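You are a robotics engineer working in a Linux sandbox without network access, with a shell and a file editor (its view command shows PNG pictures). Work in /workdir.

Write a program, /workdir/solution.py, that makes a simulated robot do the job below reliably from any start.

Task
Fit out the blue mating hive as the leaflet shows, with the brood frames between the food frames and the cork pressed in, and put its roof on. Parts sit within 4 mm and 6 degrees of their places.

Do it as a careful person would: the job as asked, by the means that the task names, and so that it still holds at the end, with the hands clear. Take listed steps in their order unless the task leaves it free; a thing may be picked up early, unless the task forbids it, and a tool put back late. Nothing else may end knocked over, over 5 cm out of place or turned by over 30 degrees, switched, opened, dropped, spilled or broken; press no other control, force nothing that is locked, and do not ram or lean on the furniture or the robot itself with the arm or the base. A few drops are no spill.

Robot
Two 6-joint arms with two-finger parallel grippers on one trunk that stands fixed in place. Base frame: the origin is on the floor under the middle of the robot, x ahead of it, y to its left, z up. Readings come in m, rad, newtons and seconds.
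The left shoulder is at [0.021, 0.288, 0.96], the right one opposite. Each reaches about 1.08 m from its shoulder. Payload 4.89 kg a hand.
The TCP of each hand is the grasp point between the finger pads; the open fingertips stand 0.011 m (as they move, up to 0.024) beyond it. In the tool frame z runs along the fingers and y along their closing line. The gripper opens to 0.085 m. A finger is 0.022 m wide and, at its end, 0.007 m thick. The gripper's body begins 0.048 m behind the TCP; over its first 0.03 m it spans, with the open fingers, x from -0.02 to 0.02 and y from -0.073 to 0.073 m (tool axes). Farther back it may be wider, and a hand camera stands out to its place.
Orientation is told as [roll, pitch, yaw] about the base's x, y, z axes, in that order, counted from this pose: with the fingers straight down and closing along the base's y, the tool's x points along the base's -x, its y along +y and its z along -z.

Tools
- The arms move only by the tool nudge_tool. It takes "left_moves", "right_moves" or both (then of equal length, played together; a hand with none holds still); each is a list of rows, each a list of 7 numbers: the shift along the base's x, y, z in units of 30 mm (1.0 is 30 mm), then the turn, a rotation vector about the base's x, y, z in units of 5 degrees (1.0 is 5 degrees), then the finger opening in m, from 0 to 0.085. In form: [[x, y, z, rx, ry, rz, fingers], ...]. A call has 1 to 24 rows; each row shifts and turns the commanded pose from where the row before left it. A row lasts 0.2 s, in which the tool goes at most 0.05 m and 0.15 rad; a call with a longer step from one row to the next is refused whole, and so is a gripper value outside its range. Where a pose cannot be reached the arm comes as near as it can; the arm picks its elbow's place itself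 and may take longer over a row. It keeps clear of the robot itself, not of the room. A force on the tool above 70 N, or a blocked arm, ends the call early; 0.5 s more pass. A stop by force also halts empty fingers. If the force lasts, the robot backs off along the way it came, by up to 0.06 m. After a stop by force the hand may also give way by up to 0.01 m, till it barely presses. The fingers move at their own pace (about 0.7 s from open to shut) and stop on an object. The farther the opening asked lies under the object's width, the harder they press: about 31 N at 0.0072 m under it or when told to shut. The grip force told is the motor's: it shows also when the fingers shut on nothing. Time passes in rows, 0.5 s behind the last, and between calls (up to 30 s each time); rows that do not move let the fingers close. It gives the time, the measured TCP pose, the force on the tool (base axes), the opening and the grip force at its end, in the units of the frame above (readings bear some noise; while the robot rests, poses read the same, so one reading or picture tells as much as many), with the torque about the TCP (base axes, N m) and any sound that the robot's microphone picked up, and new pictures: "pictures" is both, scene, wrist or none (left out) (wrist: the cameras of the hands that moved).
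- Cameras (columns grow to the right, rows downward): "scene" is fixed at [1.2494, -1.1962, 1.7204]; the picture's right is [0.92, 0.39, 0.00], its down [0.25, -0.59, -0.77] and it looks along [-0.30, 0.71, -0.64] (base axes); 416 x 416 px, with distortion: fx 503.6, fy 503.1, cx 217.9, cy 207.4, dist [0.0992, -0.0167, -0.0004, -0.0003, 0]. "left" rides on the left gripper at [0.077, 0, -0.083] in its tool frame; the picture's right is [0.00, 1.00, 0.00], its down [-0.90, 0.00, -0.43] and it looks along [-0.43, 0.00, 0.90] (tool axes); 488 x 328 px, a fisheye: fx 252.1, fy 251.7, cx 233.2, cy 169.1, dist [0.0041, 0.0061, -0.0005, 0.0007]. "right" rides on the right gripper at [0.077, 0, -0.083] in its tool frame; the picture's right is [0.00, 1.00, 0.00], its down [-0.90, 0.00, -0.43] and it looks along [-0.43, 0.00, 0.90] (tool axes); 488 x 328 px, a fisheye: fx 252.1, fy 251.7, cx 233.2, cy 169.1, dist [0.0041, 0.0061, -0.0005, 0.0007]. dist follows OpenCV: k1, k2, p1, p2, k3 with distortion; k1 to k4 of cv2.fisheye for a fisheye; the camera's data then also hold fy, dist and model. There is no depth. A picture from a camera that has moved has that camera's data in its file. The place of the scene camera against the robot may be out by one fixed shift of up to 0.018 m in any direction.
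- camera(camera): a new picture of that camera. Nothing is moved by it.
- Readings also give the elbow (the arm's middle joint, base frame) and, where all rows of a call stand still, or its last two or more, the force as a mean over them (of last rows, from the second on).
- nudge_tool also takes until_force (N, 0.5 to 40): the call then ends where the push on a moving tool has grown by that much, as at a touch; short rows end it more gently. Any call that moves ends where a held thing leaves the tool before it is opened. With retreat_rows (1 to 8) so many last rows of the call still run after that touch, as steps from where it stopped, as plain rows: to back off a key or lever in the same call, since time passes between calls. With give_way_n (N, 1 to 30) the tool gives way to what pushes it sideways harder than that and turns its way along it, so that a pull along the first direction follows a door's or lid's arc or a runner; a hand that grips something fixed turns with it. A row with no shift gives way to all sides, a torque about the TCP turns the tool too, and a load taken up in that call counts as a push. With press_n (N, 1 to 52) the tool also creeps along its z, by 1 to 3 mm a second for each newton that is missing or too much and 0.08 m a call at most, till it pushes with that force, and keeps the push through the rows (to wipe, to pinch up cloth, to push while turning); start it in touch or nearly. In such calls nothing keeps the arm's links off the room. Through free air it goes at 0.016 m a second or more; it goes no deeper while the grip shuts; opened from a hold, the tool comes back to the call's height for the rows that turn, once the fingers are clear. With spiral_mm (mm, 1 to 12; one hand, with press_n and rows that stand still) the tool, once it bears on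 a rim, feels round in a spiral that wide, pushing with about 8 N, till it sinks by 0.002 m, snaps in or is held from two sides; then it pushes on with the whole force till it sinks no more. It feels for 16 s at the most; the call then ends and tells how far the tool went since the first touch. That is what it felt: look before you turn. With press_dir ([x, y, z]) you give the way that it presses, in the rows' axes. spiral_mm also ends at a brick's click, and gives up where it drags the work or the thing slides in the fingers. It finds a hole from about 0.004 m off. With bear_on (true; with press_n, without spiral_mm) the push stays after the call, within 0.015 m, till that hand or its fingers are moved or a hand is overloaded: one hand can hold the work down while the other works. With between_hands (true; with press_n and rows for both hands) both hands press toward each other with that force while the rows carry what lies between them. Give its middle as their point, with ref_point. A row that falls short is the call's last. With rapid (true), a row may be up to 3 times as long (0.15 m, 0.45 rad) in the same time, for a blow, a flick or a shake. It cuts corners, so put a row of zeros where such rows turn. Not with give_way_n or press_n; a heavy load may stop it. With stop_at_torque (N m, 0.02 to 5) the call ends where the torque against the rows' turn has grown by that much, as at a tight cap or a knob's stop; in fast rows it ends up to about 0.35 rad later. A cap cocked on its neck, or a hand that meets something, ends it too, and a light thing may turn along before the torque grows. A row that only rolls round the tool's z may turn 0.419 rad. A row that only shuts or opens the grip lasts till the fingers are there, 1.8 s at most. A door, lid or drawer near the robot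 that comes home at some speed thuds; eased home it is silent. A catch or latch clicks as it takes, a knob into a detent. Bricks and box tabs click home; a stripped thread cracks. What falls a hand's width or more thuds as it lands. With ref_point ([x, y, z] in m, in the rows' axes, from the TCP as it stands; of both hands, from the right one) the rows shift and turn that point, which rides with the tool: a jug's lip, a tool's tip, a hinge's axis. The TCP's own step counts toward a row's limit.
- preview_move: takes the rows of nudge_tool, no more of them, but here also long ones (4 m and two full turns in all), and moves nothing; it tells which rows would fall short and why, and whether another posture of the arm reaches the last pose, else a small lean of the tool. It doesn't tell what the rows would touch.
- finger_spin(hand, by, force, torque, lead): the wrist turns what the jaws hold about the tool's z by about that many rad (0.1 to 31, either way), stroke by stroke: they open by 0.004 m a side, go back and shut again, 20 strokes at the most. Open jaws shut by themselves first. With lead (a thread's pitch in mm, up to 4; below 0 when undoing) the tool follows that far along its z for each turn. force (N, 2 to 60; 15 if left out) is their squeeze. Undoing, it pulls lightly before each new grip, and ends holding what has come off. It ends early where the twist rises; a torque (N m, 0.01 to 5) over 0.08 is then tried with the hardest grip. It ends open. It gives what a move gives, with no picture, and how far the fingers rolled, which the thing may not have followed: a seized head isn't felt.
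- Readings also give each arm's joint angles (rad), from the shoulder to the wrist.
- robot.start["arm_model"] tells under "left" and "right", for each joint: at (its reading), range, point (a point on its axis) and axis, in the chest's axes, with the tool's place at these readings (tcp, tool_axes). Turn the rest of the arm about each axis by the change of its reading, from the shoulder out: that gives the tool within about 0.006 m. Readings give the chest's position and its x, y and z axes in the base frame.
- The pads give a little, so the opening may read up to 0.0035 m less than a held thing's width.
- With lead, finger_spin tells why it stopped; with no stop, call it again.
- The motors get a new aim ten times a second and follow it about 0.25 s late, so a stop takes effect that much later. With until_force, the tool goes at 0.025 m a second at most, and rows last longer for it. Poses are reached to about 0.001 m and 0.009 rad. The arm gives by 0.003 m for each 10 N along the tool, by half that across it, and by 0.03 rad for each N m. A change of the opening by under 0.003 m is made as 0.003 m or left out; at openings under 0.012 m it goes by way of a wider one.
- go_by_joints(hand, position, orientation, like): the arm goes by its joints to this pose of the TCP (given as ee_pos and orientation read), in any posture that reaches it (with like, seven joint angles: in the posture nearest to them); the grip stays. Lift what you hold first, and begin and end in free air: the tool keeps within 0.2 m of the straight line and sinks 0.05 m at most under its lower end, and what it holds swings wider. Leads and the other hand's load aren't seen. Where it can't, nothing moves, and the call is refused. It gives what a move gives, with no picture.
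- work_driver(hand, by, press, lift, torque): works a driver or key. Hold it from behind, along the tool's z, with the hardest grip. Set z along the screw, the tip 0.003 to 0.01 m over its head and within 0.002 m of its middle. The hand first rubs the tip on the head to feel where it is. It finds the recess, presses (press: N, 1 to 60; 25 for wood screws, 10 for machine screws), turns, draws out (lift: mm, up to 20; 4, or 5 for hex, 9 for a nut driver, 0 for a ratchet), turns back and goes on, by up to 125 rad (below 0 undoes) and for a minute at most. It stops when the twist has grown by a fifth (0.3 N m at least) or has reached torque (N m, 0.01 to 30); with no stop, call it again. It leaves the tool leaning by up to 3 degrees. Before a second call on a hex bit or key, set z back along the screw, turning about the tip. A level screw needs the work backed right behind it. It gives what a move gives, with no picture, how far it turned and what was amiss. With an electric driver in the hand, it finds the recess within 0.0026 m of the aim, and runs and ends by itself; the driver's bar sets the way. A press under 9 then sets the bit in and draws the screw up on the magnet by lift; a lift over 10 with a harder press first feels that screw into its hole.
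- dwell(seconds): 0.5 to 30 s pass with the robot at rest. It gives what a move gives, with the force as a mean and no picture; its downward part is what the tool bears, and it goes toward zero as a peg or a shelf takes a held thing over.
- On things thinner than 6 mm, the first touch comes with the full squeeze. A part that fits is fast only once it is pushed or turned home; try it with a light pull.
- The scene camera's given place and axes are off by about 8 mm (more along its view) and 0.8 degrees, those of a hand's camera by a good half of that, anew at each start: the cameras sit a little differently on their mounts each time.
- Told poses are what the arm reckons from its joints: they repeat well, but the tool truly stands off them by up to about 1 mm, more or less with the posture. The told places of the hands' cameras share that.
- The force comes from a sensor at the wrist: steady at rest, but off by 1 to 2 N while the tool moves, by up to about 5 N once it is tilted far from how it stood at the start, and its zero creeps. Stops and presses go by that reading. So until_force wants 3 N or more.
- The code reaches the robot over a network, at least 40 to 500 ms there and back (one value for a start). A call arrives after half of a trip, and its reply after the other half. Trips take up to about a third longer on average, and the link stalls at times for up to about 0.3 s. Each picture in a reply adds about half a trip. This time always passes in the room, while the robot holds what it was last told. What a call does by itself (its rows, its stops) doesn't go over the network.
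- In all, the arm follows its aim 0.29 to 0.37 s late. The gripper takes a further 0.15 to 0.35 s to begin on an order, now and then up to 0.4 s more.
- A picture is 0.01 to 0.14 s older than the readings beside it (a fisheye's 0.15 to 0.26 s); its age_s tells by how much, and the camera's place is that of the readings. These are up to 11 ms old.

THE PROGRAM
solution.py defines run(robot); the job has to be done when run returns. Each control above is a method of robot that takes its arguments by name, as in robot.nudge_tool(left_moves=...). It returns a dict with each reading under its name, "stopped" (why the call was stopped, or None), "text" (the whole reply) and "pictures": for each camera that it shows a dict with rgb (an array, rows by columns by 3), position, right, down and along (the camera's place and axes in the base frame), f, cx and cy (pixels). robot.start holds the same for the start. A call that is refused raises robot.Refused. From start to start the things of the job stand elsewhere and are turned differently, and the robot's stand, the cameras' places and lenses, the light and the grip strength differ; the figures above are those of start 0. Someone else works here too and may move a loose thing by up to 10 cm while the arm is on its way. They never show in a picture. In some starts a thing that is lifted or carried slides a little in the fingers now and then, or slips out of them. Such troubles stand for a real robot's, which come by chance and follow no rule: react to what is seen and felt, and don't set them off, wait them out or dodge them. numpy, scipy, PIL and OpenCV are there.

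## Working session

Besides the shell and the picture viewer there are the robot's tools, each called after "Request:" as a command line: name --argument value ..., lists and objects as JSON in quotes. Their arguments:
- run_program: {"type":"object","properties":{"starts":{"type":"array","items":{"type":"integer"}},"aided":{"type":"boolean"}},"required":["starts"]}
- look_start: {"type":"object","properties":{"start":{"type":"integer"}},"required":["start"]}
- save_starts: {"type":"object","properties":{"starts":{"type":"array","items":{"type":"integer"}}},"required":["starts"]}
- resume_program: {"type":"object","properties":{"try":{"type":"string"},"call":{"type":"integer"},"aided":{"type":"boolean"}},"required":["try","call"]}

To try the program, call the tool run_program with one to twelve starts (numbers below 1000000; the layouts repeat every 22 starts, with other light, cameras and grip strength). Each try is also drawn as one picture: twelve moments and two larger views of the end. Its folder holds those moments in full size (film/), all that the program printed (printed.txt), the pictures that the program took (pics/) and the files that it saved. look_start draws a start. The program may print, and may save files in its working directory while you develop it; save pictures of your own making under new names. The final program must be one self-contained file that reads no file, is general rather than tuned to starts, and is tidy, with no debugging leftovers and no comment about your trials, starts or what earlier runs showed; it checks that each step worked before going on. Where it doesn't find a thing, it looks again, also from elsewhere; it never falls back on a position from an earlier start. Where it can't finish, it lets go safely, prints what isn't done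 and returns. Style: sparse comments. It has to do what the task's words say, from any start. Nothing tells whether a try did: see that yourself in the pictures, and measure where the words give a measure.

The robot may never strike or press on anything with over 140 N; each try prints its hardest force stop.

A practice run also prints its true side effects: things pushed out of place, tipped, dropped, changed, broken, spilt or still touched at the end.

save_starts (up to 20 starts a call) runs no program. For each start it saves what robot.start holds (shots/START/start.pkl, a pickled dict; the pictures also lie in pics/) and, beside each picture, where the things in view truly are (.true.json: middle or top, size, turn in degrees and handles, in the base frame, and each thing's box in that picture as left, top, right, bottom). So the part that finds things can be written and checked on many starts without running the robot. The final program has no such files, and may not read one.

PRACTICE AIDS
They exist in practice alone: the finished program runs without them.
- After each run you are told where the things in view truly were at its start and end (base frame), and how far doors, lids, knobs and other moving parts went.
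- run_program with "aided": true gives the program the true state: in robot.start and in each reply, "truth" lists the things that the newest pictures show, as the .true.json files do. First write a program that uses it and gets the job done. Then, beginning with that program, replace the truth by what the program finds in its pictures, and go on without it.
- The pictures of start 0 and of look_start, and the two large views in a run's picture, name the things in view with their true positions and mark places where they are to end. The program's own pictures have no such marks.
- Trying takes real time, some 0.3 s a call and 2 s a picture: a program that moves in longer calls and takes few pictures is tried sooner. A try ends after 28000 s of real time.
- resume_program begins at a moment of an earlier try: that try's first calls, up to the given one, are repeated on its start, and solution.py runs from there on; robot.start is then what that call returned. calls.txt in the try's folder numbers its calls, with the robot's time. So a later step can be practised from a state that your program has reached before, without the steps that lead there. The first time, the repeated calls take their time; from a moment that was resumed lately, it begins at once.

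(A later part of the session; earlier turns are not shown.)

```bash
        for x, y, z in itertools.product((-0.06, -0.03, 0), (-0.2, -0.1, 0, 0.1, 0.2), (0, 0.06)):
            P = self.raised(shift(z=z) @ T @ shift(x, y))
            if self.arm.reaches(P):
                seen = view.moved(P @ inv(self.arm.pose)).shows(points, thing, [self.held.at(P @ self.held.local)])
                rated.append((seen.sum(), P))
        return max(rated, key=first, default=(0, T))[1]

    def sight(self):
        """From the last picture, updates the held part and its base."""
        view = self.view()
        self.check_hold(view)
        if not self.locate(self.anchor, [view], 0.15):
            raise Trouble('the hive is not in sight')
        if self.held.base is not self.anchor:
            self.refit(self.held.base, [view])

    def trim(self, target):
        """Goes to the tool pose, with the held part's origin as near to its aim as the arm steps."""
        self.arm.move(target)
        for _ in range(3):
            error = ((target - self.arm.pose) @ self.held.local)[:3, 3] * [1, 1, 0]
            if abs(error).max() < 0.55 * MM:
                break
            self.arm.slide(np.rint(error / MM) * MM)

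    def place(self):
        """Lowers the held part into its seat by sight, and by feel where it catches."""
        part, rise = self.held, self.held.mouth
        above = self.raised(self.aim(rise))
        self.travel(self.glance(above, self.anchor) if part.shape in BULKY else above, look=True)
        self.sight()
        off_wall = -4 * (part.shape is SLIDE)
        self.arm.move(self.raised(self.aim(rise, (0, 3 * off_wall))))
        self.arm.move(self.aim(rise, (0, off_wall)), step=0.02, until_force=6)
        if self.arm.stopped:
            self.arm.slide(UP * 0.015)
            rise = ((self.arm.pose - self.aim(0)) @ part.local)[2, 3]
        for aside in self.DITHER:
            self.arm.send([], look=True)
            if part.shape in BULKY:
                self.check_hold(self.view())
            else:
                self.sight()
            on_rim = part.shape is SLIDE or rise > 0.02
            self.trim(self.aim(rise, aside[::-1] if on_rim else aside))
            self.lower(rise + (0.0 if part.shape is SLIDE else 0.012))
            height = ((self.arm.pose - self.aim(0)) @ part.local)[2, 3]
            if height < part.leeway:
                return self.let_go()
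            rise = height + 0.005
            self.arm.slide(UP * 0.005)
        raise Trouble(f'the {part.name} does not go in')

    def press(self, part):
        """Pushes the part home with the shut fingertips; gives how far it then stands above its base, by touch."""
        top = apply(part.nearest_seat(), [0, 0, part.shape.corners[:, 2].max()])
        poses = [shift(*top + UP * 0.02) @ hand(yaw_of(self.arm.pose @ DOWN) + k * np.pi / 2) @ shift(z=-fingertip(0)) for k in range(4)]
        above = next((T for T in poses if self.passable(T)), poses[0])
        self.travel(above, grip=0.0)
        self.arm.fingers(0.0)
        heights = []
        for aside in (0, 0.03):
            self.arm.move(shift(*self.hive.pose[:3, 1] * aside) @ above)
            self.lower(0.04)
            if not aside:
                self.arm.send([], hold=8, press_n=40)
                self.arm.slide(UP * 0.02, step=0.005)
                self.lower(0.03)
            heights.append(self.arm.pose[2, 3])
            self.arm.slide(UP * 0.03, step=0.01)
        self.arm.slide(UP * 0.03)
        self.arm.fingers(0.05)
        return heights[0] - heights[1]

    def seated(self, part):
        """Whether the part is seen to sit in its place; in doubt, it is looked at from elsewhere too."""
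        part.ride(part.base)
        guesses = [inv(part.base.pose) @ part.nearest_seat(), part.local]
        views = []
        for T in [self.arm.pose] * (part.shape not in BULKY) + self.outlooks(part)[:2]:
            views += self.look_from(T)
            if not views:
                continue
            self.refit(self.anchor, views)
            if self.match(part, [part.base.pose @ guess for guess in guesses], views, self.GLIMPSED) and part.miss() < 0.0045:
                part.level = part.nearest_seat()[2, 3]
                part.pose = upright(part.pose, part.level)
                return True
        return False

    # -------- the steps

    def attempt(self, part):
        views = self.find(part)
        if part.miss() > 0.003:
            plan = self.plan(part, part.pose)
            if plan is None:
                self.rearrange(part, views)
                raise Trouble(f'the {part.name} lies out of the way')
            self.take(part, plan, views)
            self.place()
        if part.shape is CORK and not any(self.press(part) < 0.014 for _ in range(2)):
            raise Trouble('the cork is not pressed home')
        if not self.seated(part):
            raise Trouble(f'the {part.name} does not sit right')

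    def install(self, part):
        for tried in range(10):
            try:
                if tried:
                    self.free_hand()
                    self.find(self.anchor)
                self.attempt(part)
                break
            except (Trouble, self.robot.Refused) as trouble:
                reason = str(trouble)
        else:
            raise Hopeless(reason)
        if part.shape is COVER:
            part.ride(None)
            self.hive.ride(part)
            self.anchor = part

    def withdraw(self):
        for _ in range(3):
            with contextlib.suppress(Trouble, self.robot.Refused):
                self.free_hand()
                return self.travel(shift(0.5, -0.3, 1.1) @ hand(), grip=0.085)


def run(robot):
    job = Job(robot)
    left = list(job.parts)
    try:
        job.survey()
        while left:
            job.install(left[0])
            left.pop(0)
    except Hopeless as reason:
        print(f'Stopped: {reason}. Not fitted: {", ".join(part.name for part in left)}.')
    job.withdraw()
EOF
cat > /tmp/e.py <<'EOF'
import sys;sys.path.insert(0,'/workdir/dev')
from ed import sub
sub('10',("import copy\n","import contextlib\nimport copy\n"))
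sub('20',("block(58, 14, 38, 58, 'wood')], pitch=4)\n","block(58, 14, 38, 58, 'wood')], pitch=4)\nBULKY = (COVER, ROOF)\n"))
sub('40',("""    def drawn_in(self, T):""","""    def outward(self, point):
        return unit((point - self.base) * [1, 1, 0])

    def drawn_in(self, T):"""),("""        inward = unit(np.r_[(self.base - T[:3, 3])[:2], 0])
""","""        inward = -self.outward(T[:3, 3])
"""))
EOF
python3 /tmp/e.py; sed -i 's/job.plan(p,p.seats())/job.plan(p,p.pose)/' dev/plans.py; (python3 dev/plans.py all 0 1 2 3 4 5 6 7 8 9 10 > /tmp/a.txt &  python3 dev/plans.py all 11 12 13 14 15 16 17 18 19 20 21 > /tmp/b.txt; wait); cat /tmp/a.txt /tmp/b.txt | sed -E 's/ (slid:w28|feed:w3|lid:w26|excl:w30|fram:w30|hold:w20|cork:w30)\/l0//g'
```

```text
0 slid:w28/l2 cove:w14/l5(r0.93) roof:w58/l50(r1.04)
1 cove:NONE(r1.02) roof:NONE(r1.07)
2 cove:w14/l0(r0.88) roof:w58/l40(r1.02)
3 cove:w14/l0(r0.91) roof:NONE(r1.05)
4 cove:w14/l15(r0.97) roof:NONE(r1.06)
5 lid:w12/l0 cove:w14/l0(r0.91) roof:w14/l35(r1.04)
6 cove:w14/l0(r0.89) roof:NONE(r1.03)
7 slid:w28/l5 cove:w44/l10(r0.95) roof:w58/l45(r1.05)
8 cove:w14/l15(r0.96) roof:w14/l35(r1.02)
9 cove:w14/l2(r0.92) roof:NONE(r1.04)
10 fram:w30/l5 fram:w30/l10 cove:w14/l0(r0.89) hold:w20/l2 roof:w14/l30(r1.03)
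11 cove:w14/l2(r0.92) roof:NONE(r1.04)
12 cove:w14/l0(r0.91) roof:w58/l40(r1.04)
13 cove:w14/l0(r0.91) roof:w14/l40(r1.06)
14 cove:w14/l10(r0.95) roof:NONE(r1.05)
15 cove:w14/l0(r0.85) roof:w14/l20(r0.96)
16 cove:w14/l15(r0.97) roof:w58/l35(r1.01)
17 cove:w14/l0(r0.83) roof:w14/l25(r0.98)
18 cove:w14/l10(r0.94) roof:w14/l35(r1.02)
19 cove:w14/l0(r0.91) roof:w58/l55(r1.03)
20 lid:w12/l0 cove:w14/l0(r0.90) roof:w58/l45(r1.04)
21 lid:w12/l0 cove:w14/l0(r0.90) roof:w58/l30(r1.00)
```

```bash
cd /workdir; ls; ls dev dev/src; wc -l dev/src/*; cat dev/debug.py; cat dev/build.sh
```

```text
__pycache__
dev
pics
runs
shots
solution.py
start0
view
dev:
ba.py
base0.py
bias.py
build.sh
cam.py
collect.py
debug.py
dims.py
ed.py
ev.py
fits.pkl
lg.sh
mont.py
mounts.pkl
old
ortho.py
pickerr.py
plans.py
scores.py
sheet.py
show.py
src
sum.py
t1.py
t2.py
t3.py
t4.py
t5.py
t6.py
t7.py
t8.py
t9.py
truth.py
v.py
x13.npy
x15.npy
z.py

dev/src:
10_head.py
20_models.py
30_vision.py
40_arm.py
50_parts.py
60_job.py
   91 dev/src/10_head.py
  135 dev/src/20_models.py
  295 dev/src/30_vision.py
  104 dev/src/40_arm.py
   78 dev/src/50_parts.py
  589 dev/src/60_job.py
 1292 total


# ================================================================ DEBUG HOOKS
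import pickle, sys, time, traceback
np.set_printoptions(precision=1, suppress=True, linewidth=200)
LOG = open('log.txt', 'w')
STATE = {'calls': 0, 'truth': {}, 'dumps': [], 'job': None}
TRUE = {HIVE: 'hive body', FEEDER: 'frame feeder', EXCLUDER: 'queen excluder', FOOD: 'food frame', BROOD: 'brood frame', LID: 'feeder lid',
        SLIDE: 'entrance slide', COVER: 'inner cover', HOLDER: 'queen cell holder', ROOF: 'hive roof', CORK: 'vent cork', RACK: 'frame rack'}


def log(*a):
    print(f"[{STATE['calls']}]", *a, file=LOG, flush=True)


def vs_truth(t):
    if t.local is None:
        return 'unknown'
    c = (t.shape.corners.max(0) + t.shape.corners.min(0)) / 2
    p = apply(t.pose, c)
    s = f"at {np.round(p * 1000).astype(int)} yaw {yaw_of(t.pose) / DEG:.1f} tilt {tilt_of(t.pose) / DEG:.1f}"
    cands = [x for x in STATE['truth'].get(TRUE[t.shape], [])]
    if cands:
        x = min(cands, key=lambda x: norm(p - x['centre']))
        s += f" | err {(p - x['centre']) * 1000} dyaw {(yaw_of(t.pose) / DEG - x['yaw'] + 90) % 180 - 90:.1f} truetilt {x['tilt']}"
    return s


class Spy:
    def __init__(self, robot):
        self.robot, self.start = robot, robot.start
        self.take(robot.start)

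    def take(self, r):
        new = {}
        for t in r.get('truth') or []:
            if t not in new.setdefault(t['name'], []):
                new[t['name']].append(t)
        STATE['truth'].update(new)

    def __getattr__(self, name):
        def call(**k):
            r = getattr(self.robot, name)(**k)
            STATE['calls'] += 1
            self.take(r)
            STATE['npic'] = STATE.get('npic', 0) + ('right' in (r.get('pictures') or {}))
            if k.get('press_n'):
                log('   press', np.array(r['right_force']), np.array(r['right_ee_pos']) * 1000, r['text'][:150].split('time_s')[0].strip())
            if r['stopped'] and 'force on the tool change' not in r['stopped'] or 'short' in r['text'] or 'sound' in r['text'].lower():
                log('   !', str(r['stopped'])[:60].replace('(right hand): the force on the tool changed', 'touch'), np.array(r['right_force']), np.array(r['right_ee_pos']) * 1000, [l for l in r['text'].split('\n') if 'short' in l or 'sound' in l.lower()])
            return r
        return call


def dump(tag):
    job = STATE['job']
    STATE['dumps'].append(dict(tag=tag, npic=STATE.get('npic', 0), call=STATE['calls'], mount=job.mount.copy(), gap=job.arm.gap, tool=job.arm.pose, held=job.held and job.held.name,
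                               poses={t.name: t.pose for t in job.others()}, truth=dict(STATE['truth'])))


_best_fit = best_fit


def best_fit(*a, **k):
    r = _best_fit(*a, **k)
    STATE['score'] = r[1]
    return r


def hook(name, after):
    if not hasattr(Job, name):
        return
    f = getattr(Job, name)

    def g(self, *a, **k):
        t0 = time.process_time()
        try:
            r = f(self, *a, **k)
        except Trouble as e:
            log(name, 'TROUBLE', e)
            raise
        after(self, r, time.process_time() - t0, *a, **k)
        return r
    setattr(Job, name, g)


def seen(tag):
    def after(self, r, dt, thing, *a, **k):
        log(f"  {tag} {thing.name} {bool(r)} score {STATE.get('score', 0):.2f}", vs_truth(thing))
        dump(f'{tag} {thing.name}')
    return after


def after_hold(self, r, dt, view, plan):
    d = departure(plan.grasp @ self.held.local)
    log(f"  hold score {STATE['score']:.2f} gap {self.arm.gap * 1000:.1f} slip {d[:3] / MM} {d[3:] / DEG}", vs_truth(self.held))
    dump('hold ' + self.held.name)


def after_plan(self, r, dt, part, seats):
    if r is None:
        log('  plan NONE', part.name, f'{dt:.1f}s')
    else:
        log('  plan', part.name, f"w {r.width * 1000:.0f} grasp yaw {yaw_of(r.grasp @ DOWN) / DEG:.0f} lean {tilt_of(r.grasp @ DOWN) / DEG:.0f} tip {apply(r.grasp, [0, 0, fingertip(r.width)]) * 1000} seat yaw {yaw_of(r.seat) / DEG:.0f} {dt:.1f}s")


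def after_lower(self, r, dt, *a, **k):
    p = self.held
    if p:
        d = inv(p.base.pose) @ self.arm.pose @ p.local
        log(f"  lower stopped {r} part-seat {(d - p.seat)[:3, 3] * 1000} force {self.arm.force}")


hook('match', seen('match'))
hook('locate', lambda self, r, dt, thing, *a: log('  ^locate', f'{dt:.1f}s'))
hook('check_hold', after_hold)
hook('plan', after_plan)
hook('lower', after_lower)
hook('calibrate', lambda self, r, dt: log('mount', departure(self.mount) * [1000, 1000, 1000, 57, 57, 57], vs_truth(self.hive)))
hook('seated', lambda self, r, dt, part: log('SEATED' if r else 'NOT SEATED', part.name, round(part.miss() * 1000, 1), (inv(part.base.pose) @ part.pose - part.seat)[:3, 3] * 1000))
hook('fetch', lambda self, r, dt, part, *a: log('fetched', part.name, r is not None, f'gap {self.arm.gap * 1000:.1f}'))
hook('draw_nearer', lambda self, r, dt, part: log('dragged', part.name))
hook('press', lambda self, r, dt, part: log('pressed', part.name, r))
hook('install', lambda *a: None)
hook('put_back', lambda self, r, dt: log('put back'))
hook('__init__', lambda self, r, dt, robot: STATE.update(job=self))
_run = run


def run(robot):
    try:
        _run(Spy(robot))
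    except Exception:
        log(traceback.format_exc())
        print('EXC', sys.exc_info()[1])
    log('cpu', time.process_time())
    pickle.dump(STATE['dumps'], open('dumps.pkl', 'wb'))
#!/bin/bash
cd /workdir; cat dev/src/[0-8]*.py $@ > solution.py; python3 -m py_compile solution.py && wc -l solution.py
```

```bash
cd /workdir; cat dev/src/60_job.py
```

```text
# ---------------------------------------------------------------- the job

def backed(T, distance):
    """The tool pose drawn back as steeply as the fingers can pass what is between them."""
    return shift(*unit(UP - T[:3, 1] * T[2, 1]) * distance) @ T


class Job:
    GLIMPSED, FOUND = 0.15, 0.3
    LEANS = (-2, 2, *range(-60, 61, 5))
    DITHER = ((0, 0), (1.2, 0), (-1.2, 0), (0, 1.2), (0, -1.2), (2.4, 0), (-2.4, 0), (1.5, 1.5), (-1.5, -1.5),
              (1.5, -1.5), (-1.5, 1.5), (0, 2.4), (0, -2.4), (3.6, 0), (-3.6, 0))

    def __init__(self, robot):
        self.robot = robot
        self.arm = Arm(robot, 'right')
        self.mount = np.eye(4)
        self.camera = inv(self.arm.pose) @ View(robot.start['pictures']['right']).told
        self.hand = Thing('hand', gripper(85), self.arm.pose)
        self.hive, self.rack = Thing('hive', HIVE, level=TABLE), Thing('rack', RACK, level=TABLE)
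        self.parts = leaflet(self.hive)
        self.anchor = self.hive
        self.held = self.grip = self.source = self.doubted = self.table = None

    def others(self, *things):
        return [t for t in (self.hive, self.rack, *self.parts) if t.local is not None and t not in things]

    def over_table(self, points):
        """How far the points lie within the part of the table on which things were seen to stand."""
        return -(np.atleast_2d(points)[:, :2] @ self.table[:, :2].T + self.table[:, 2]).max()

    def floor_at(self, point):
        return TABLE + BOARD * MM * (abs(apply(inv(self.rack.pose), point)[:2]).max() < 0.124)

    # -------- moving about

    def lifted(self, T, load=None):
        """The pose lifted till the hand and its load (points in the tool frame) pass over everything."""
        if load is None:
            load = apply(self.held.local, self.held.shape.corners) if self.held else np.empty((0, 3))
        top = max(thing.corners[:, 2].max() for thing in self.others(self.held)) + 0.02
        return shift(z=max(0, top - apply(T, np.r_[gripper(20).corners, load])[:, 2].min())) @ T

    def raised(self, T, load=None):
        """The same, but tilted outward a little where the arm would fall short up there."""
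        axis = np.cross(self.arm.outward(T[:3, 3]), UP)
        for tilt in range(0, 15, 2):
            P = self.lifted(shift(*T[:3, 3]) @ turn(*axis * tilt * DEG) @ shift(*-T[:3, 3]) @ T, load)
            if self.arm.posture(P)[0] > Arm.SPARE:
                break
        return P

    def travel(self, T, **options):
        """Up, over and down to the pose."""
        start, end = self.raised(self.arm.pose), self.raised(T)
        between = [self.arm.drawn_in(self.lifted(P)) for P in self.arm.line(start, end)]
        self.arm.move(self.arm.drawn_in(start), *between, end, T, **options)
        if self.arm.stopped or norm((self.arm.pose - T)[:3, 3]) > 0.02:
            raise Trouble('the arm did not get where it was sent')

    def view(self):
        """The picture that came with the last move."""
        self.hand.pose = self.arm.pose
        fingers = Thing('hand', gripper(round(self.arm.gap / MM)), self.arm.pose)
        return View(self.arm.reply['pictures']['right'], self.mount, [fingers])

    def viewpoint(self, target, yaw, distance, lean=0.0):
        """A pose from which the camera looks at the target; the hand tilts outward where it must."""
        for tilt in range(0, 60, 5):
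            T = turn(*np.cross(self.arm.outward(target), UP) * tilt * DEG) @ hand(yaw, lean)
            T = self.lifted(shift(*(target - apply(T @ self.camera, [0, 0, distance]))) @ T)
            if self.arm.posture(T)[0] > Arm.SPARE:
                break
        return T if self.arm.reaches(T) else None

    def look_from(self, *poses):
        views = []
        for T in poses:
            if T is not None:
                with contextlib.suppress(Trouble):
                    self.travel(T, look=True)
                    views.append(self.view())
        return views

    # -------- finding things

    def survey(self):
        """Finds the hive, calibrates the hand camera on it, and finds the rack and the parts."""
        Arm(self.robot, 'left').move(shift(0.42, 0.45, 1.2) @ hand())
        scene = [View(self.robot.start['pictures']['scene'])]
        for thing, shape in ((self.hive, HIVE), (self.rack, LOADED_RACK)):
            guesses = search(shape, [shift(z=TABLE)], scene, [], (0.7, -0.1), 0.7, count=6)
            thing.pose = upright(best_fit(Thing('', shape), guesses, scene, [], (30, 30, 10, 1, 1, 10))[1])
        views = self.calibrate()

        target = apply(self.rack.pose, [0, 0, 0.05])
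        views += self.look_from(self.viewpoint(target, yaw_of(self.rack.pose) + np.pi / 2, 0.36, -20 * DEG))
        self.locate(self.rack, views[-1:], 0.15)
        for part in self.parts:
            if self.locate(part, *((views, 0.5) if part.shape in BULKY else (views[-1:], 0.3))) and self.floor_at(part.middle) > TABLE:
                part.ride(self.rack)
        self.table = ConvexHull(np.concatenate([thing.corners[:, :2] for thing in self.others()])).equations

    def calibrate(self):
        hive = self.hive
        for _ in range(3):
            middle = apply(hive.pose, [0, 0, RIM * MM])
            bearing = self.arm.posture(shift(*middle) @ hand())[2]
            views = self.look_from(*(self.viewpoint(middle, bearing + yaw * DEG, distance, lean * DEG) for yaw, distance, lean
                                     in ((-135, 0.3, -15), (-45, 0.22, -5), (45, 0.3, -10), (135, 0.22, -5))))
            guesses = [hive.pose] + [P for view in views for P in search(HIVE, [shift(z=TABLE)], [view], [], middle, 0.15, 1)]
            singles = [best_fit(hive, guesses, [view], [], (20, 20, 10, 1, 1, 10), reaches=(12, 6, 3)) for view in views]
            yaw = yaw_of(max(singles, key=first)[1])
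            middle = np.median([pose[:2, 3] for _, pose in singles], 0)
            trials = []
            for flip in (0, np.pi):
                self.mount[:] = np.eye(4)
                found = fit(hive.at(shift(*middle, TABLE) @ turn(z=yaw + flip)), views, [],
                            (8, 8, 0.3, 0.1, 0.1, 8), (14, 8, 4, 3, 2), calibrate=True)
                trials.append(([agreement(found, [view]) for view in views], found.pose, self.mount.copy()))
            scores, hive.pose, self.mount[:] = max(trials, key=lambda trial: sum(trial[0]))
            if min(scores) > self.FOUND:
                return views
        raise Hopeless('the hive was not found')

    def match(self, thing, guesses, views, least):
        """Takes the best fit from these guesses as the thing's pose, if the pictures bear it out."""
        if thing.level is None:
            slack = (8, 8, max(1.5 if thing.shape.round else 3, thing.sway / 2), thing.sway, thing.sway, 6)
        else:
            slack = (1.5, 1.5, 0.5, 0.15, 0.15, 0.7) if thing.carrier else (8, 8, 1, 0.15, 0.15, 6)
        score, pose = best_fit(thing, guesses, views, self.others(thing), slack)
        if score > least:
            thing.pose = pose
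        return score > least

    def refit(self, thing, views, least=GLIMPSED):
        """Brings a pose up to date where the thing has hardly moved; tells whether it is still there."""
        return self.match(thing, [thing.pose if thing.level is None else upright(thing.pose, thing.level)], views, least)

    def locate(self, thing, views, radius):
        """Looks in the pictures for the thing: where it was last seen, else standing in its usual way near there."""
        known = thing.local is not None
        if known and self.refit(thing, views, self.FOUND):
            return True
        centre = (thing if known else self.hive if thing.shape in BULKY else self.rack).middle
        if thing.level is not None:
            guesses = search(thing.shape, [shift(z=thing.level)], views, [], centre, radius, 3)
            if thing is not self.rack:
                guesses = [P @ turn(z=np.pi * (abs(wrap(yaw_of(P) - yaw_of(thing.pose))) > np.pi / 2)) for P in guesses]
            return self.match(thing, [upright(thing.pose, thing.level), *guesses], views, self.GLIMPSED)
        if thing.shape in (FEEDER, EXCLUDER, BROOD, FOOD):
            guesses = [self.rack.pose @ mm(x, 54.5, RAIL) for x in RACK_SLOTS]
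        elif thing.shape is SLIDE:
            guesses = [self.rack.pose @ mm(-21.5, -85, BOARD)]
        else:
            rests = [thing.shape.resting(rest, TABLE + 0.005) for rest in (np.eye(4), *thing.rests * (thing.shape is HOLDER))]
            guesses = search(thing.shape, rests, views, self.others(thing), centre, radius, 3)
            if thing.shape.round:
                guesses = [thing.shape.resting(P, self.floor_at(P[:3, 3])) for P in guesses]
        return self.match(thing, guesses, views, self.FOUND)

    def rummage(self, part, views, centre, radius):
        """Looks in the pictures for a part that may lie any way up, on the table or on top of something."""
        shape, others = part.shape, self.others(part)
        tips = [turn(y=tilt * DEG) @ turn(z=side * DEG) for tilt in range(0, 181, 15 if shape.round else 30)
                for side in range(0, 1 if shape.round or tilt % 180 == 0 else 180, 30)]
        guesses = [] if part.local is None else [part.pose]
        for height in (4, 50, 100, 130):
            rests = [shape.resting(tip, TABLE + height * MM) for tip in tips]
            guesses += search(shape, rests, views, others, centre, radius, 2)[:24 if height < 10 else 8]
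        guesses += [P @ turn(z=np.pi) for P in guesses if shape is COVER]
        score, pose = best_fit(part, guesses, views, others, (15, 15, 15, 20, 20, 20), reaches=(10, 7, 5, 4, 3, 2),
                               pivot=shift(*shape.middle))
        if score > 0.75 * self.FOUND:
            part.pose, part.sway = pose @ turn(z=np.pi * (shape is SLIDE and pose[2, 1] > 0.5)), 10
        return score > 0.75 * self.FOUND

    def outlooks(self, thing):
        """Poses from which to look at the thing's last place, the best first."""
        distance = 0.22 + norm(thing.corners - thing.middle).max() * 0.7
        skin = thing.shape.skin[::3]
        points, normals = apply(thing.pose, skin[:, :3]), skin[:, 3:6] @ thing.pose[:3, :3].T
        rated = []
        for k in range(4):
            T = self.viewpoint(thing.middle, yaw_of(thing.pose) + (k + 0.5) * np.pi / 2, distance, 5 * DEG)
            if T is not None:
                eye = (T @ self.camera)[:3, 3]
                area = np.maximum((normals * unit(eye - points)).sum(1), 0)
                for other in self.others(self.held):
                    area[other.hides(eye, points)] = 0
                spin = abs(self.arm.posture(T)[1] - self.arm.posture(self.arm.pose)[1])
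                rated.append((area.sum() * (1 - 0.04 * spin), T))
        return [T for _, T in sorted(rated, key=first, reverse=True)]

    def find(self, thing):
        """Looks till the thing is seen, at its last place and then all round; gives the pictures that show it."""
        views = []
        for T in [] if thing.local is None else self.outlooks(thing):
            views += self.look_from(T)
            if views and self.locate(thing, views, 0.2):
                return views
        loose = thing.level is None
        if views and loose and (self.rummage(thing, views, thing.middle, 0.2)):
            return views
        for anchor in (self.rack, self.hive):
            views = []
            for k in range(4):
                side = anchor.pose @ turn(z=k * np.pi / 2)
                for view in self.look_from(self.viewpoint(apply(side, [-0.13, 0, 0]), yaw_of(side), 0.35, -15 * DEG)):
                    views.append(view)
                    if anchor is self.rack:
                        self.locate(self.rack, views, 0.15)
                    if self.locate(thing, [view], 0.35):
                        return [view]
            if views and loose and self.rummage(thing, views, anchor.middle, 0.35):
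                return views
        raise Hopeless(f'the {thing.name} was not found')

    # -------- planning a grip

    def clear(self, T, opening, things):
        """Whether the hand can come down to the pose."""
        shape = gripper(round(opening / MM), camera=True)
        wrist, _ = self.arm.wrist_joints(T)
        if apply(T, shape.corners)[:, 2].min() < TABLE + 0.5 * MM or wrist[:, 2].min() < TABLE + 0.07:
            return False
        return all(thing.shape.distance(apply(inv(thing.pose), wrist)).min() > 0.065
                   and all(Thing('hand', shape, backed(T, d)).clearance(thing) > 0.8 * MM for d in (0, 0.015, 0.04))
                   for thing in things)

    def passable(self, T, load=None):
        return self.arm.reaches(T, backed(T, 0.02), self.raised(T, load))

    def suits(self, part, plan, pose, opening):
        """Whether the hand can be at the part, with this grip, when the part has this pose."""
        T = pose @ plan.grasp
        return (tilt_of(T @ DOWN) < 62 * DEG and self.passable(T, apply(inv(plan.grasp), part.shape.corners))
                and self.clear(T, opening, self.others(part)))

    def grips(self, part, pose, leans):
        """The grips that can take the part at this pose, the most upright first."""
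        roll = self.arm.posture(self.arm.pose)[1]
        options = []
        for hold, lean in itertools.product(part.holds, leans):
            aim = mm(*hold.point) @ hand(hold.yaw * DEG, lean * DEG)
            pick = pose @ aim
            if tilt_of(pick @ DOWN) < 55 * DEG and abs(pick[2, 1]) < 0.7 and self.arm.reaches(pick, spare=-0.02):
                cost = hold.cost + np.hypot(tilt_of(pick @ DOWN) / DEG, lean) * 1.4 + 0.3 * abs(self.arm.posture(pick)[1] - roll)
                cost += 60 * abs(pick[2, 1]) + 20 * norm((part.base.pose @ part.seat @ aim @ self.camera - self.hive.pose)[:2, 3])
                if part.shape in (LID, HOLDER, CORK):
                    eye = (backed(pick, 0.045) @ self.camera)[:3, 3]
                    cost += 60 * sum(t.hides(eye, part.at(pose).corners[::5]).mean() for t in (self.rack, self.hive))
                options.append((cost, hold, aim))
        for room, (_, hold, aim) in itertools.product((0.014, 0.008), sorted(options, key=first)[:100]):
            width = hold.width * MM
            for depth in range(hold.depth, -2, -2):
                plan = Plan(aim @ shift(z=depth * MM - fingertip(width)), width, width + room)
                if self.clear(pose @ plan.grasp, width + 0.004, [part.at(pose)]) and self.suits(part, plan, pose, plan.opening):
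                    yield plan

    def plan(self, part, pose):
        """A grip that works both at this pose and at the part's seat."""
        for plan in self.grips(part, pose, self.LEANS):
            for seat in part.seats():
                entry = part.base.pose @ part.entry(seat)
                above = self.lifted(entry @ plan.grasp, apply(inv(plan.grasp), part.shape.corners))
                if (part.shape is SLIDE or self.arm.reaches(above)) and self.suits(part, plan, entry, plan.width + 0.004):
< truncated lines 271-291 >
... {part.name} is no longer where it was')
        self.refit(part, [*views, close])
        target = part.pose @ plan.grasp
        for _ in range(2):
            self.arm.move(backed(target, 0.03))
        self.arm.slide((target - self.arm.pose)[:3, 3], step=0.003, until_force=4)
        if self.arm.stopped and norm((target - self.arm.pose)[:3, 3]) > 0.004:
            raise Trouble(f'the fingers met something at the {part.name}')
        self.arm.fingers(max(0.0, plan.width - 0.012))
        if not self.holding(plan):
            self.arm.fingers(plan.opening)
            raise Trouble(f'the {part.name} was not gripped')
        self.hand.pose, self.source = self.arm.pose, part.pose
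        part.home = part.pose if part.home is None else part.home
        part.ride(self.hand)
        part.local, part.level, self.held, self.grip = inv(plan.grasp), None, part, plan
        self.arm.slide(UP * 0.03, step=0.01)

    def check_hold(self, view):
        """Measures how the part sits between the fingers, which leave it free to slide and to swing."""
        part, plan = self.held, self.grip
        if not self.holding(plan):
            raise Trouble(f'the {part.name} left the fingers')
        pivot = plan.grasp @ shift(z=fingertip(plan.width) - 0.005)
        pads, units = self.hand.pose @ inv(plan.grasp) @ pivot, np.repeat([MM, DEG], 3)
        slack = (1.5, 1, 1.2, 0.3, 0.3, 0.01) if part.shape.round else (1.5, 1, 1.2, 1, 0.8, 0.7)
        others = self.others(part)

        def rated(x, z, swing):
            found = fit(part.at(pads @ mm(x, 0, z) @ turn(y=swing * DEG) @ inv(pivot)), [view], others, slack, pivot=pivot)
            x, y, z, twist, swing, _ = departure(inv(pads) @ found.pose @ pivot) / units
            likely = (1 - 0.15 * min(1, (x / 4) ** 2 + (z / 3) ** 2 + (swing / 4) ** 2)) * np.exp(-(y / 4) ** 2 - (twist / 6) ** 2)
            return likely * agreement(found, [view], others), found.pose

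        starts = [(departure(inv(pads) @ part.pose @ pivot) / units)[::2], (0, 0, 0), (2.5, 0, 0), (-2.5, 0, 0), (0, 0, 5), (0, 0, -5)]
        starts += [(*pads[2, :3:2] * -sink, 0) for sink in (-3, 4, 8)]
        score, pose = max((rated(*start) for start in starts), key=first)
        if score < 1.1 * self.FOUND:
            starts = itertools.product((-6, -2, 2, 6), (-2, 2, 6, 10), range(-32, 33, 8))
            score, pose = max((score, pose), *(rated(*start) for start in starts), key=first)
        if score > self.GLIMPSED:
            part.pose = shift(*self.hand.pose[:3, 0] * part.bevel) @ pose

    def let_go(self):
        self.hand.pose = self.arm.pose
        self.held.ride(None)
        self.held = None
        self.arm.fingers(min(max(self.arm.gap, self.grip.width) + 0.007, 0.085))
        self.arm.slide((backed(self.arm.pose, 0.05) - self.arm.pose)[:3, 3], step=0.015)

    def set_down(self, pose):
        """Puts what is held at a pose that is not its seat; feels for the way in if it is stopped short."""
        part = self.held
        self.travel(self.raised(pose @ inv(part.local)), look=True)
        self.check_hold(self.view())
        T = pose @ inv(part.local)
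        self.arm.move(self.raised(T))
        for aside in self.DITHER[:9]:
            if any(aside):
                self.arm.slide(UP * 0.005)
                self.trim(shift(*pose[:2, :2] @ aside * MM, self.arm.pose[2, 3] - T[2, 3]) @ T)
            self.lower(self.arm.pose[2, 3] - T[2, 3] + 0.01, step=0.003)
            if self.arm.pose[2, 3] - T[2, 3] < 0.004:
                break
        self.let_go()

    def free_hand(self):
        """What is still held goes back to where it was taken from; what has fallen is to be looked for below."""
        part = self.held
        if part:
            self.arm.send([], hold=5)
            if self.holding(self.grip):
                return self.set_down(self.source)
            self.let_go()
            part.pose = part.shape.resting(part.pose, TABLE)

    # -------- making a part easier to take

    def rearrange(self, part, views):
        """Moves a part to where a grip suits both it and its seat."""
        for way in self.ways(part):
            if self.plan(part, shift(*way * 0.7) @ part.pose) and self.drag(part, way):
                return
        grips = list(itertools.islice(self.grips(part, part.pose, range(-180, 180, 10)), 30))
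        usable = ((plan, pose) for pose in self.spots(part) if grips
                  if (plan := next((plan for plan in grips if self.suits(part, plan, pose, plan.opening)), None)))
        for plan, pose in itertools.islice(usable, 40):
            if self.plan(part, pose):
                self.take(part, plan, views)
                return self.set_down(pose)
        raise Hopeless(f'no grip reaches the {part.name}')

    def ways(self, part):
        """Free ways along which a part that lies on the table or a board could be slid, those toward the robot first."""
        if part.corners[:, 2].min() > TABLE + 0.015:
            return
        inward = -self.arm.outward(part.middle)
        gaps = {other: min(0.015, part.at(mm(z=4) @ part.pose).clearance(other) - MM) for other in self.others(part)}
        for length, angle in itertools.product((0.04, 0.06, 0.08, 0.1), sorted(range(-160, 181, 20), key=abs)):
            way = apply(turn(z=angle * DEG), inward * length)
            if self.over_table(part.middle + way) > min(0.05, self.over_table(part.middle)) and all(
                    part.at(shift(*way * k + UP * 0.004) @ part.pose).clearance(other) > gap
                    for k in (0.5, 1) for other, gap in gaps.items()):
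                yield way

    def drag(self, part, way):
        """Slides the part under the shut fingertips; tells whether there was a place to press on."""
        skin = part.shape.skin[part.shape.skin[:, 3:6] @ part.pose[2, :3] > 0.9]
        spots = apply(part.pose, skin[:, :3])
        aside = norm((spots - part.middle)[:, :2])
        near = (aside < 0.05) & ~part.hides(part.middle + UP, spots)
        spots = spots[near][np.argsort((aside + 2 * spots[:, 2])[near])]
        outward = self.arm.outward(part.middle)
        for tilt, spot, yaw in itertools.product(range(0, 46, 5), spots[::1 + len(spots) // 40], (0, 45, -45, 90)):
            T = turn(*np.cross(outward, UP) * tilt * DEG) @ hand(np.arctan2(outward[1], outward[0]) + yaw * DEG)
            T = shift(*spot + UP * (0.003 + 0.011 * np.sin(tilt * DEG))) @ T @ shift(z=-fingertip(0))
            if self.passable(T) and self.clear(T, 0.0, self.others()) and self.clear(shift(*way) @ T, 0.0, self.others(part)):
                self.travel(backed(T, 0.015), grip=0.0)
                self.arm.fingers(0.0)
                self.lower(0.03)
                self.arm.send([(way * 0, way * 0)] * 3 + [(way / 12, way * 0)] * 12, press_n=13, press_dir=[0, 0, -1])
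                self.arm.slide(UP * 0.05, step=0.01)
                part.pose = shift(*way) @ part.pose
                return True
        return False

    def spots(self, part):
        """Free poses to put the part down at: where it first stood, then on the table with the most room around."""
        if part.home is not None and norm((part.home - part.pose)[:3, 3]) > 0.01:
            yield part.home
        others = self.others(part)
        solid = np.concatenate([apply(other.pose, other.shape.edges[::2, :3]) for other in others])
        solid = solid[solid[:, 2] > TABLE + 0.01, :2]
        places = [p for p in part.middle[:2] + np.mgrid[-12:13, -12:13].reshape(2, -1).T * 0.04 if self.over_table(p) > 0.03]
        for place in sorted(places, key=lambda p: 0.1 * norm(p - self.arm.base[:2]) - norm(solid - p).min())[:25]:
            for rest, yaw in itertools.product(part.rests, range(0, 360, 30)):
                pose = turn(z=yaw * DEG) @ rest @ shift(*-part.shape.middle)
                pose = part.shape.resting(shift(*place) @ pose, self.floor_at([*place, TABLE]))
                there = part.at(mm(z=6) @ pose)
                if self.over_table(there.corners) > -0.02 and all(there.clearance(other) > 0.005 for other in others):
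                    yield pose

    # -------- placing

    def aim(self, rise, aside=(0, 0)):
        """The tool pose that holds the part this far over its place. With the slide, the hand leans clear of the wall."""
        part = self.held
        for lean in range(10 if part.shape is SLIDE else 1):
            T = part.entry(self.grip.seat) @ turn(x=lean * DEG) @ inv(part.local)
            if part.shape is not SLIDE or Thing('hand', gripper(28), self.hive.pose @ T).clearance(self.hive) > 0.5 * MM:
                break
        return shift(z=rise) @ part.base.pose @ mm(*aside) @ T

    def glance(self, T, thing):
        """A pose near this one from which the camera sees much of the thing, past what the hand holds."""
        self.arm.send([], look=True)
        view, points = self.view(), apply(thing.pose, thing.shape.edges[::3, :3])
        rated = []
        for x, y, z in itertools.product((-0.06, -0.03, 0), (-0.2, -0.1, 0, 0.1, 0.2), (0, 0.06)):
            P = self.raised(shift(z=z) @ T @ shift(x, y))
            if self.arm.reaches(P):
                seen = view.moved(P @ inv(self.arm.pose)).shows(points, thing, [self.held.at(P @ self.held.local)])
                rated.append((seen.sum(), P))
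        return max(rated, key=first, default=(0, T))[1]

    def sight(self):
        """From the last picture, updates the held part and its base."""
        view = self.view()
        self.check_hold(view)
        if not self.locate(self.anchor, [view], 0.15):
            raise Trouble('the hive is not in sight')
        if self.held.base is not self.anchor:
            self.refit(self.held.base, [view])

    def trim(self, target):
        """Goes to the tool pose, with the held part's origin as near to its aim as the arm steps."""
        self.arm.move(target)
        for _ in range(3):
            error = ((target - self.arm.pose) @ self.held.local)[:3, 3] * [1, 1, 0]
            if abs(error).max() < 0.55 * MM:
                break
            self.arm.slide(np.rint(error / MM) * MM)

    def place(self):
        """Lowers the held part into its seat by sight, and by feel where it catches."""
        part, rise = self.held, self.held.mouth
        above = self.raised(self.aim(rise))
        self.travel(self.glance(above, self.anchor) if part.shape in BULKY else above, look=True)
        self.sight()
        off_wall = -4 * (part.shape is SLIDE)
        self.arm.move(self.raised(self.aim(rise, (0, 3 * off_wall))))
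        self.arm.move(self.aim(rise, (0, off_wall)), step=0.02, until_force=6)
        if self.arm.stopped:
            self.arm.slide(UP * 0.015)
            rise = ((self.arm.pose - self.aim(0)) @ part.local)[2, 3]
        for aside in self.DITHER:
            self.arm.send([], look=True)
            if part.shape in BULKY:
                self.check_hold(self.view())
            else:
                self.sight()
            on_rim = part.shape is SLIDE or rise > 0.02
            self.trim(self.aim(rise, aside[::-1] if on_rim else aside))
            self.lower(rise + (0.0 if part.shape is SLIDE else 0.012))
            height = ((self.arm.pose - self.aim(0)) @ part.local)[2, 3]
            if height < part.leeway:
                return self.let_go()
            rise = height + 0.005
            self.arm.slide(UP * 0.005)
        raise Trouble(f'the {part.name} does not go in')

    def press(self, part):
        """Pushes the part home with the shut fingertips; gives how far it then stands above its base, by touch."""
        top = apply(part.nearest_seat(), [0, 0, part.shape.corners[:, 2].max()])
        poses = [shift(*top + UP * 0.02) @ hand(yaw_of(self.arm.pose @ DOWN) + k * np.pi / 2) @ shift(z=-fingertip(0)) for k in range(4)]
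        above = next((T for T in poses if self.passable(T)), poses[0])
        self.travel(above, grip=0.0)
        self.arm.fingers(0.0)
        heights = []
        for aside in (0, 0.03):
            self.arm.move(shift(*self.hive.pose[:3, 1] * aside) @ above)
            self.lower(0.04)
            if not aside:
                self.arm.send([], hold=8, press_n=40)
                self.arm.slide(UP * 0.02, step=0.005)
                self.lower(0.03)
            heights.append(self.arm.pose[2, 3])
            self.arm.slide(UP * 0.03, step=0.01)
        self.arm.slide(UP * 0.03)
        self.arm.fingers(0.05)
        return heights[0] - heights[1]

    def seated(self, part):
        """Whether the part is seen to sit in its place; in doubt, it is looked at from elsewhere too."""
        part.ride(part.base)
        guesses = [inv(part.base.pose) @ part.nearest_seat(), part.local]
        views = []
        for T in [self.arm.pose] * (part.shape not in BULKY) + self.outlooks(part)[:2]:
            views += self.look_from(T)
            if not views:
                continue
            self.refit(self.anchor, views)
            if self.match(part, [part.base.pose @ guess for guess in guesses], views, self.GLIMPSED) and part.miss() < 0.0045:
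                part.level = part.nearest_seat()[2, 3]
                part.pose = upright(part.pose, part.level)
                return True
        return False

    # -------- the steps

    def attempt(self, part):
        views = self.find(part)
        if part.miss() > 0.003:
            plan = self.plan(part, part.pose)
            if plan is None:
                self.rearrange(part, views)
                raise Trouble(f'the {part.name} lies out of the way')
            self.take(part, plan, views)
            self.place()
        if part.shape is CORK and not any(self.press(part) < 0.014 for _ in range(2)):
            raise Trouble('the cork is not pressed home')
        if not self.seated(part):
            raise Trouble(f'the {part.name} does not sit right')

    def install(self, part):
        for tried in range(10):
            try:
                if tried:
                    self.free_hand()
                    self.find(self.anchor)
                self.attempt(part)
                break
            except (Trouble, self.robot.Refused) as trouble:
                reason = str(trouble)
        else:
            raise Hopeless(reason)
        if part.shape is COVER:
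            part.ride(None)
            self.hive.ride(part)
            self.anchor = part

    def withdraw(self):
        for _ in range(3):
            with contextlib.suppress(Trouble, self.robot.Refused):
                self.free_hand()
                return self.travel(shift(0.5, -0.3, 1.1) @ hand(), grip=0.085)


def run(robot):
    job = Job(robot)
    left = list(job.parts)
    try:
        job.survey()
        while left:
            job.install(left[0])
            left.pop(0)
    except Hopeless as reason:
        print(f'Stopped: {reason}. Not fitted: {", ".join(part.name for part in left)}.')
    job.withdraw()
```

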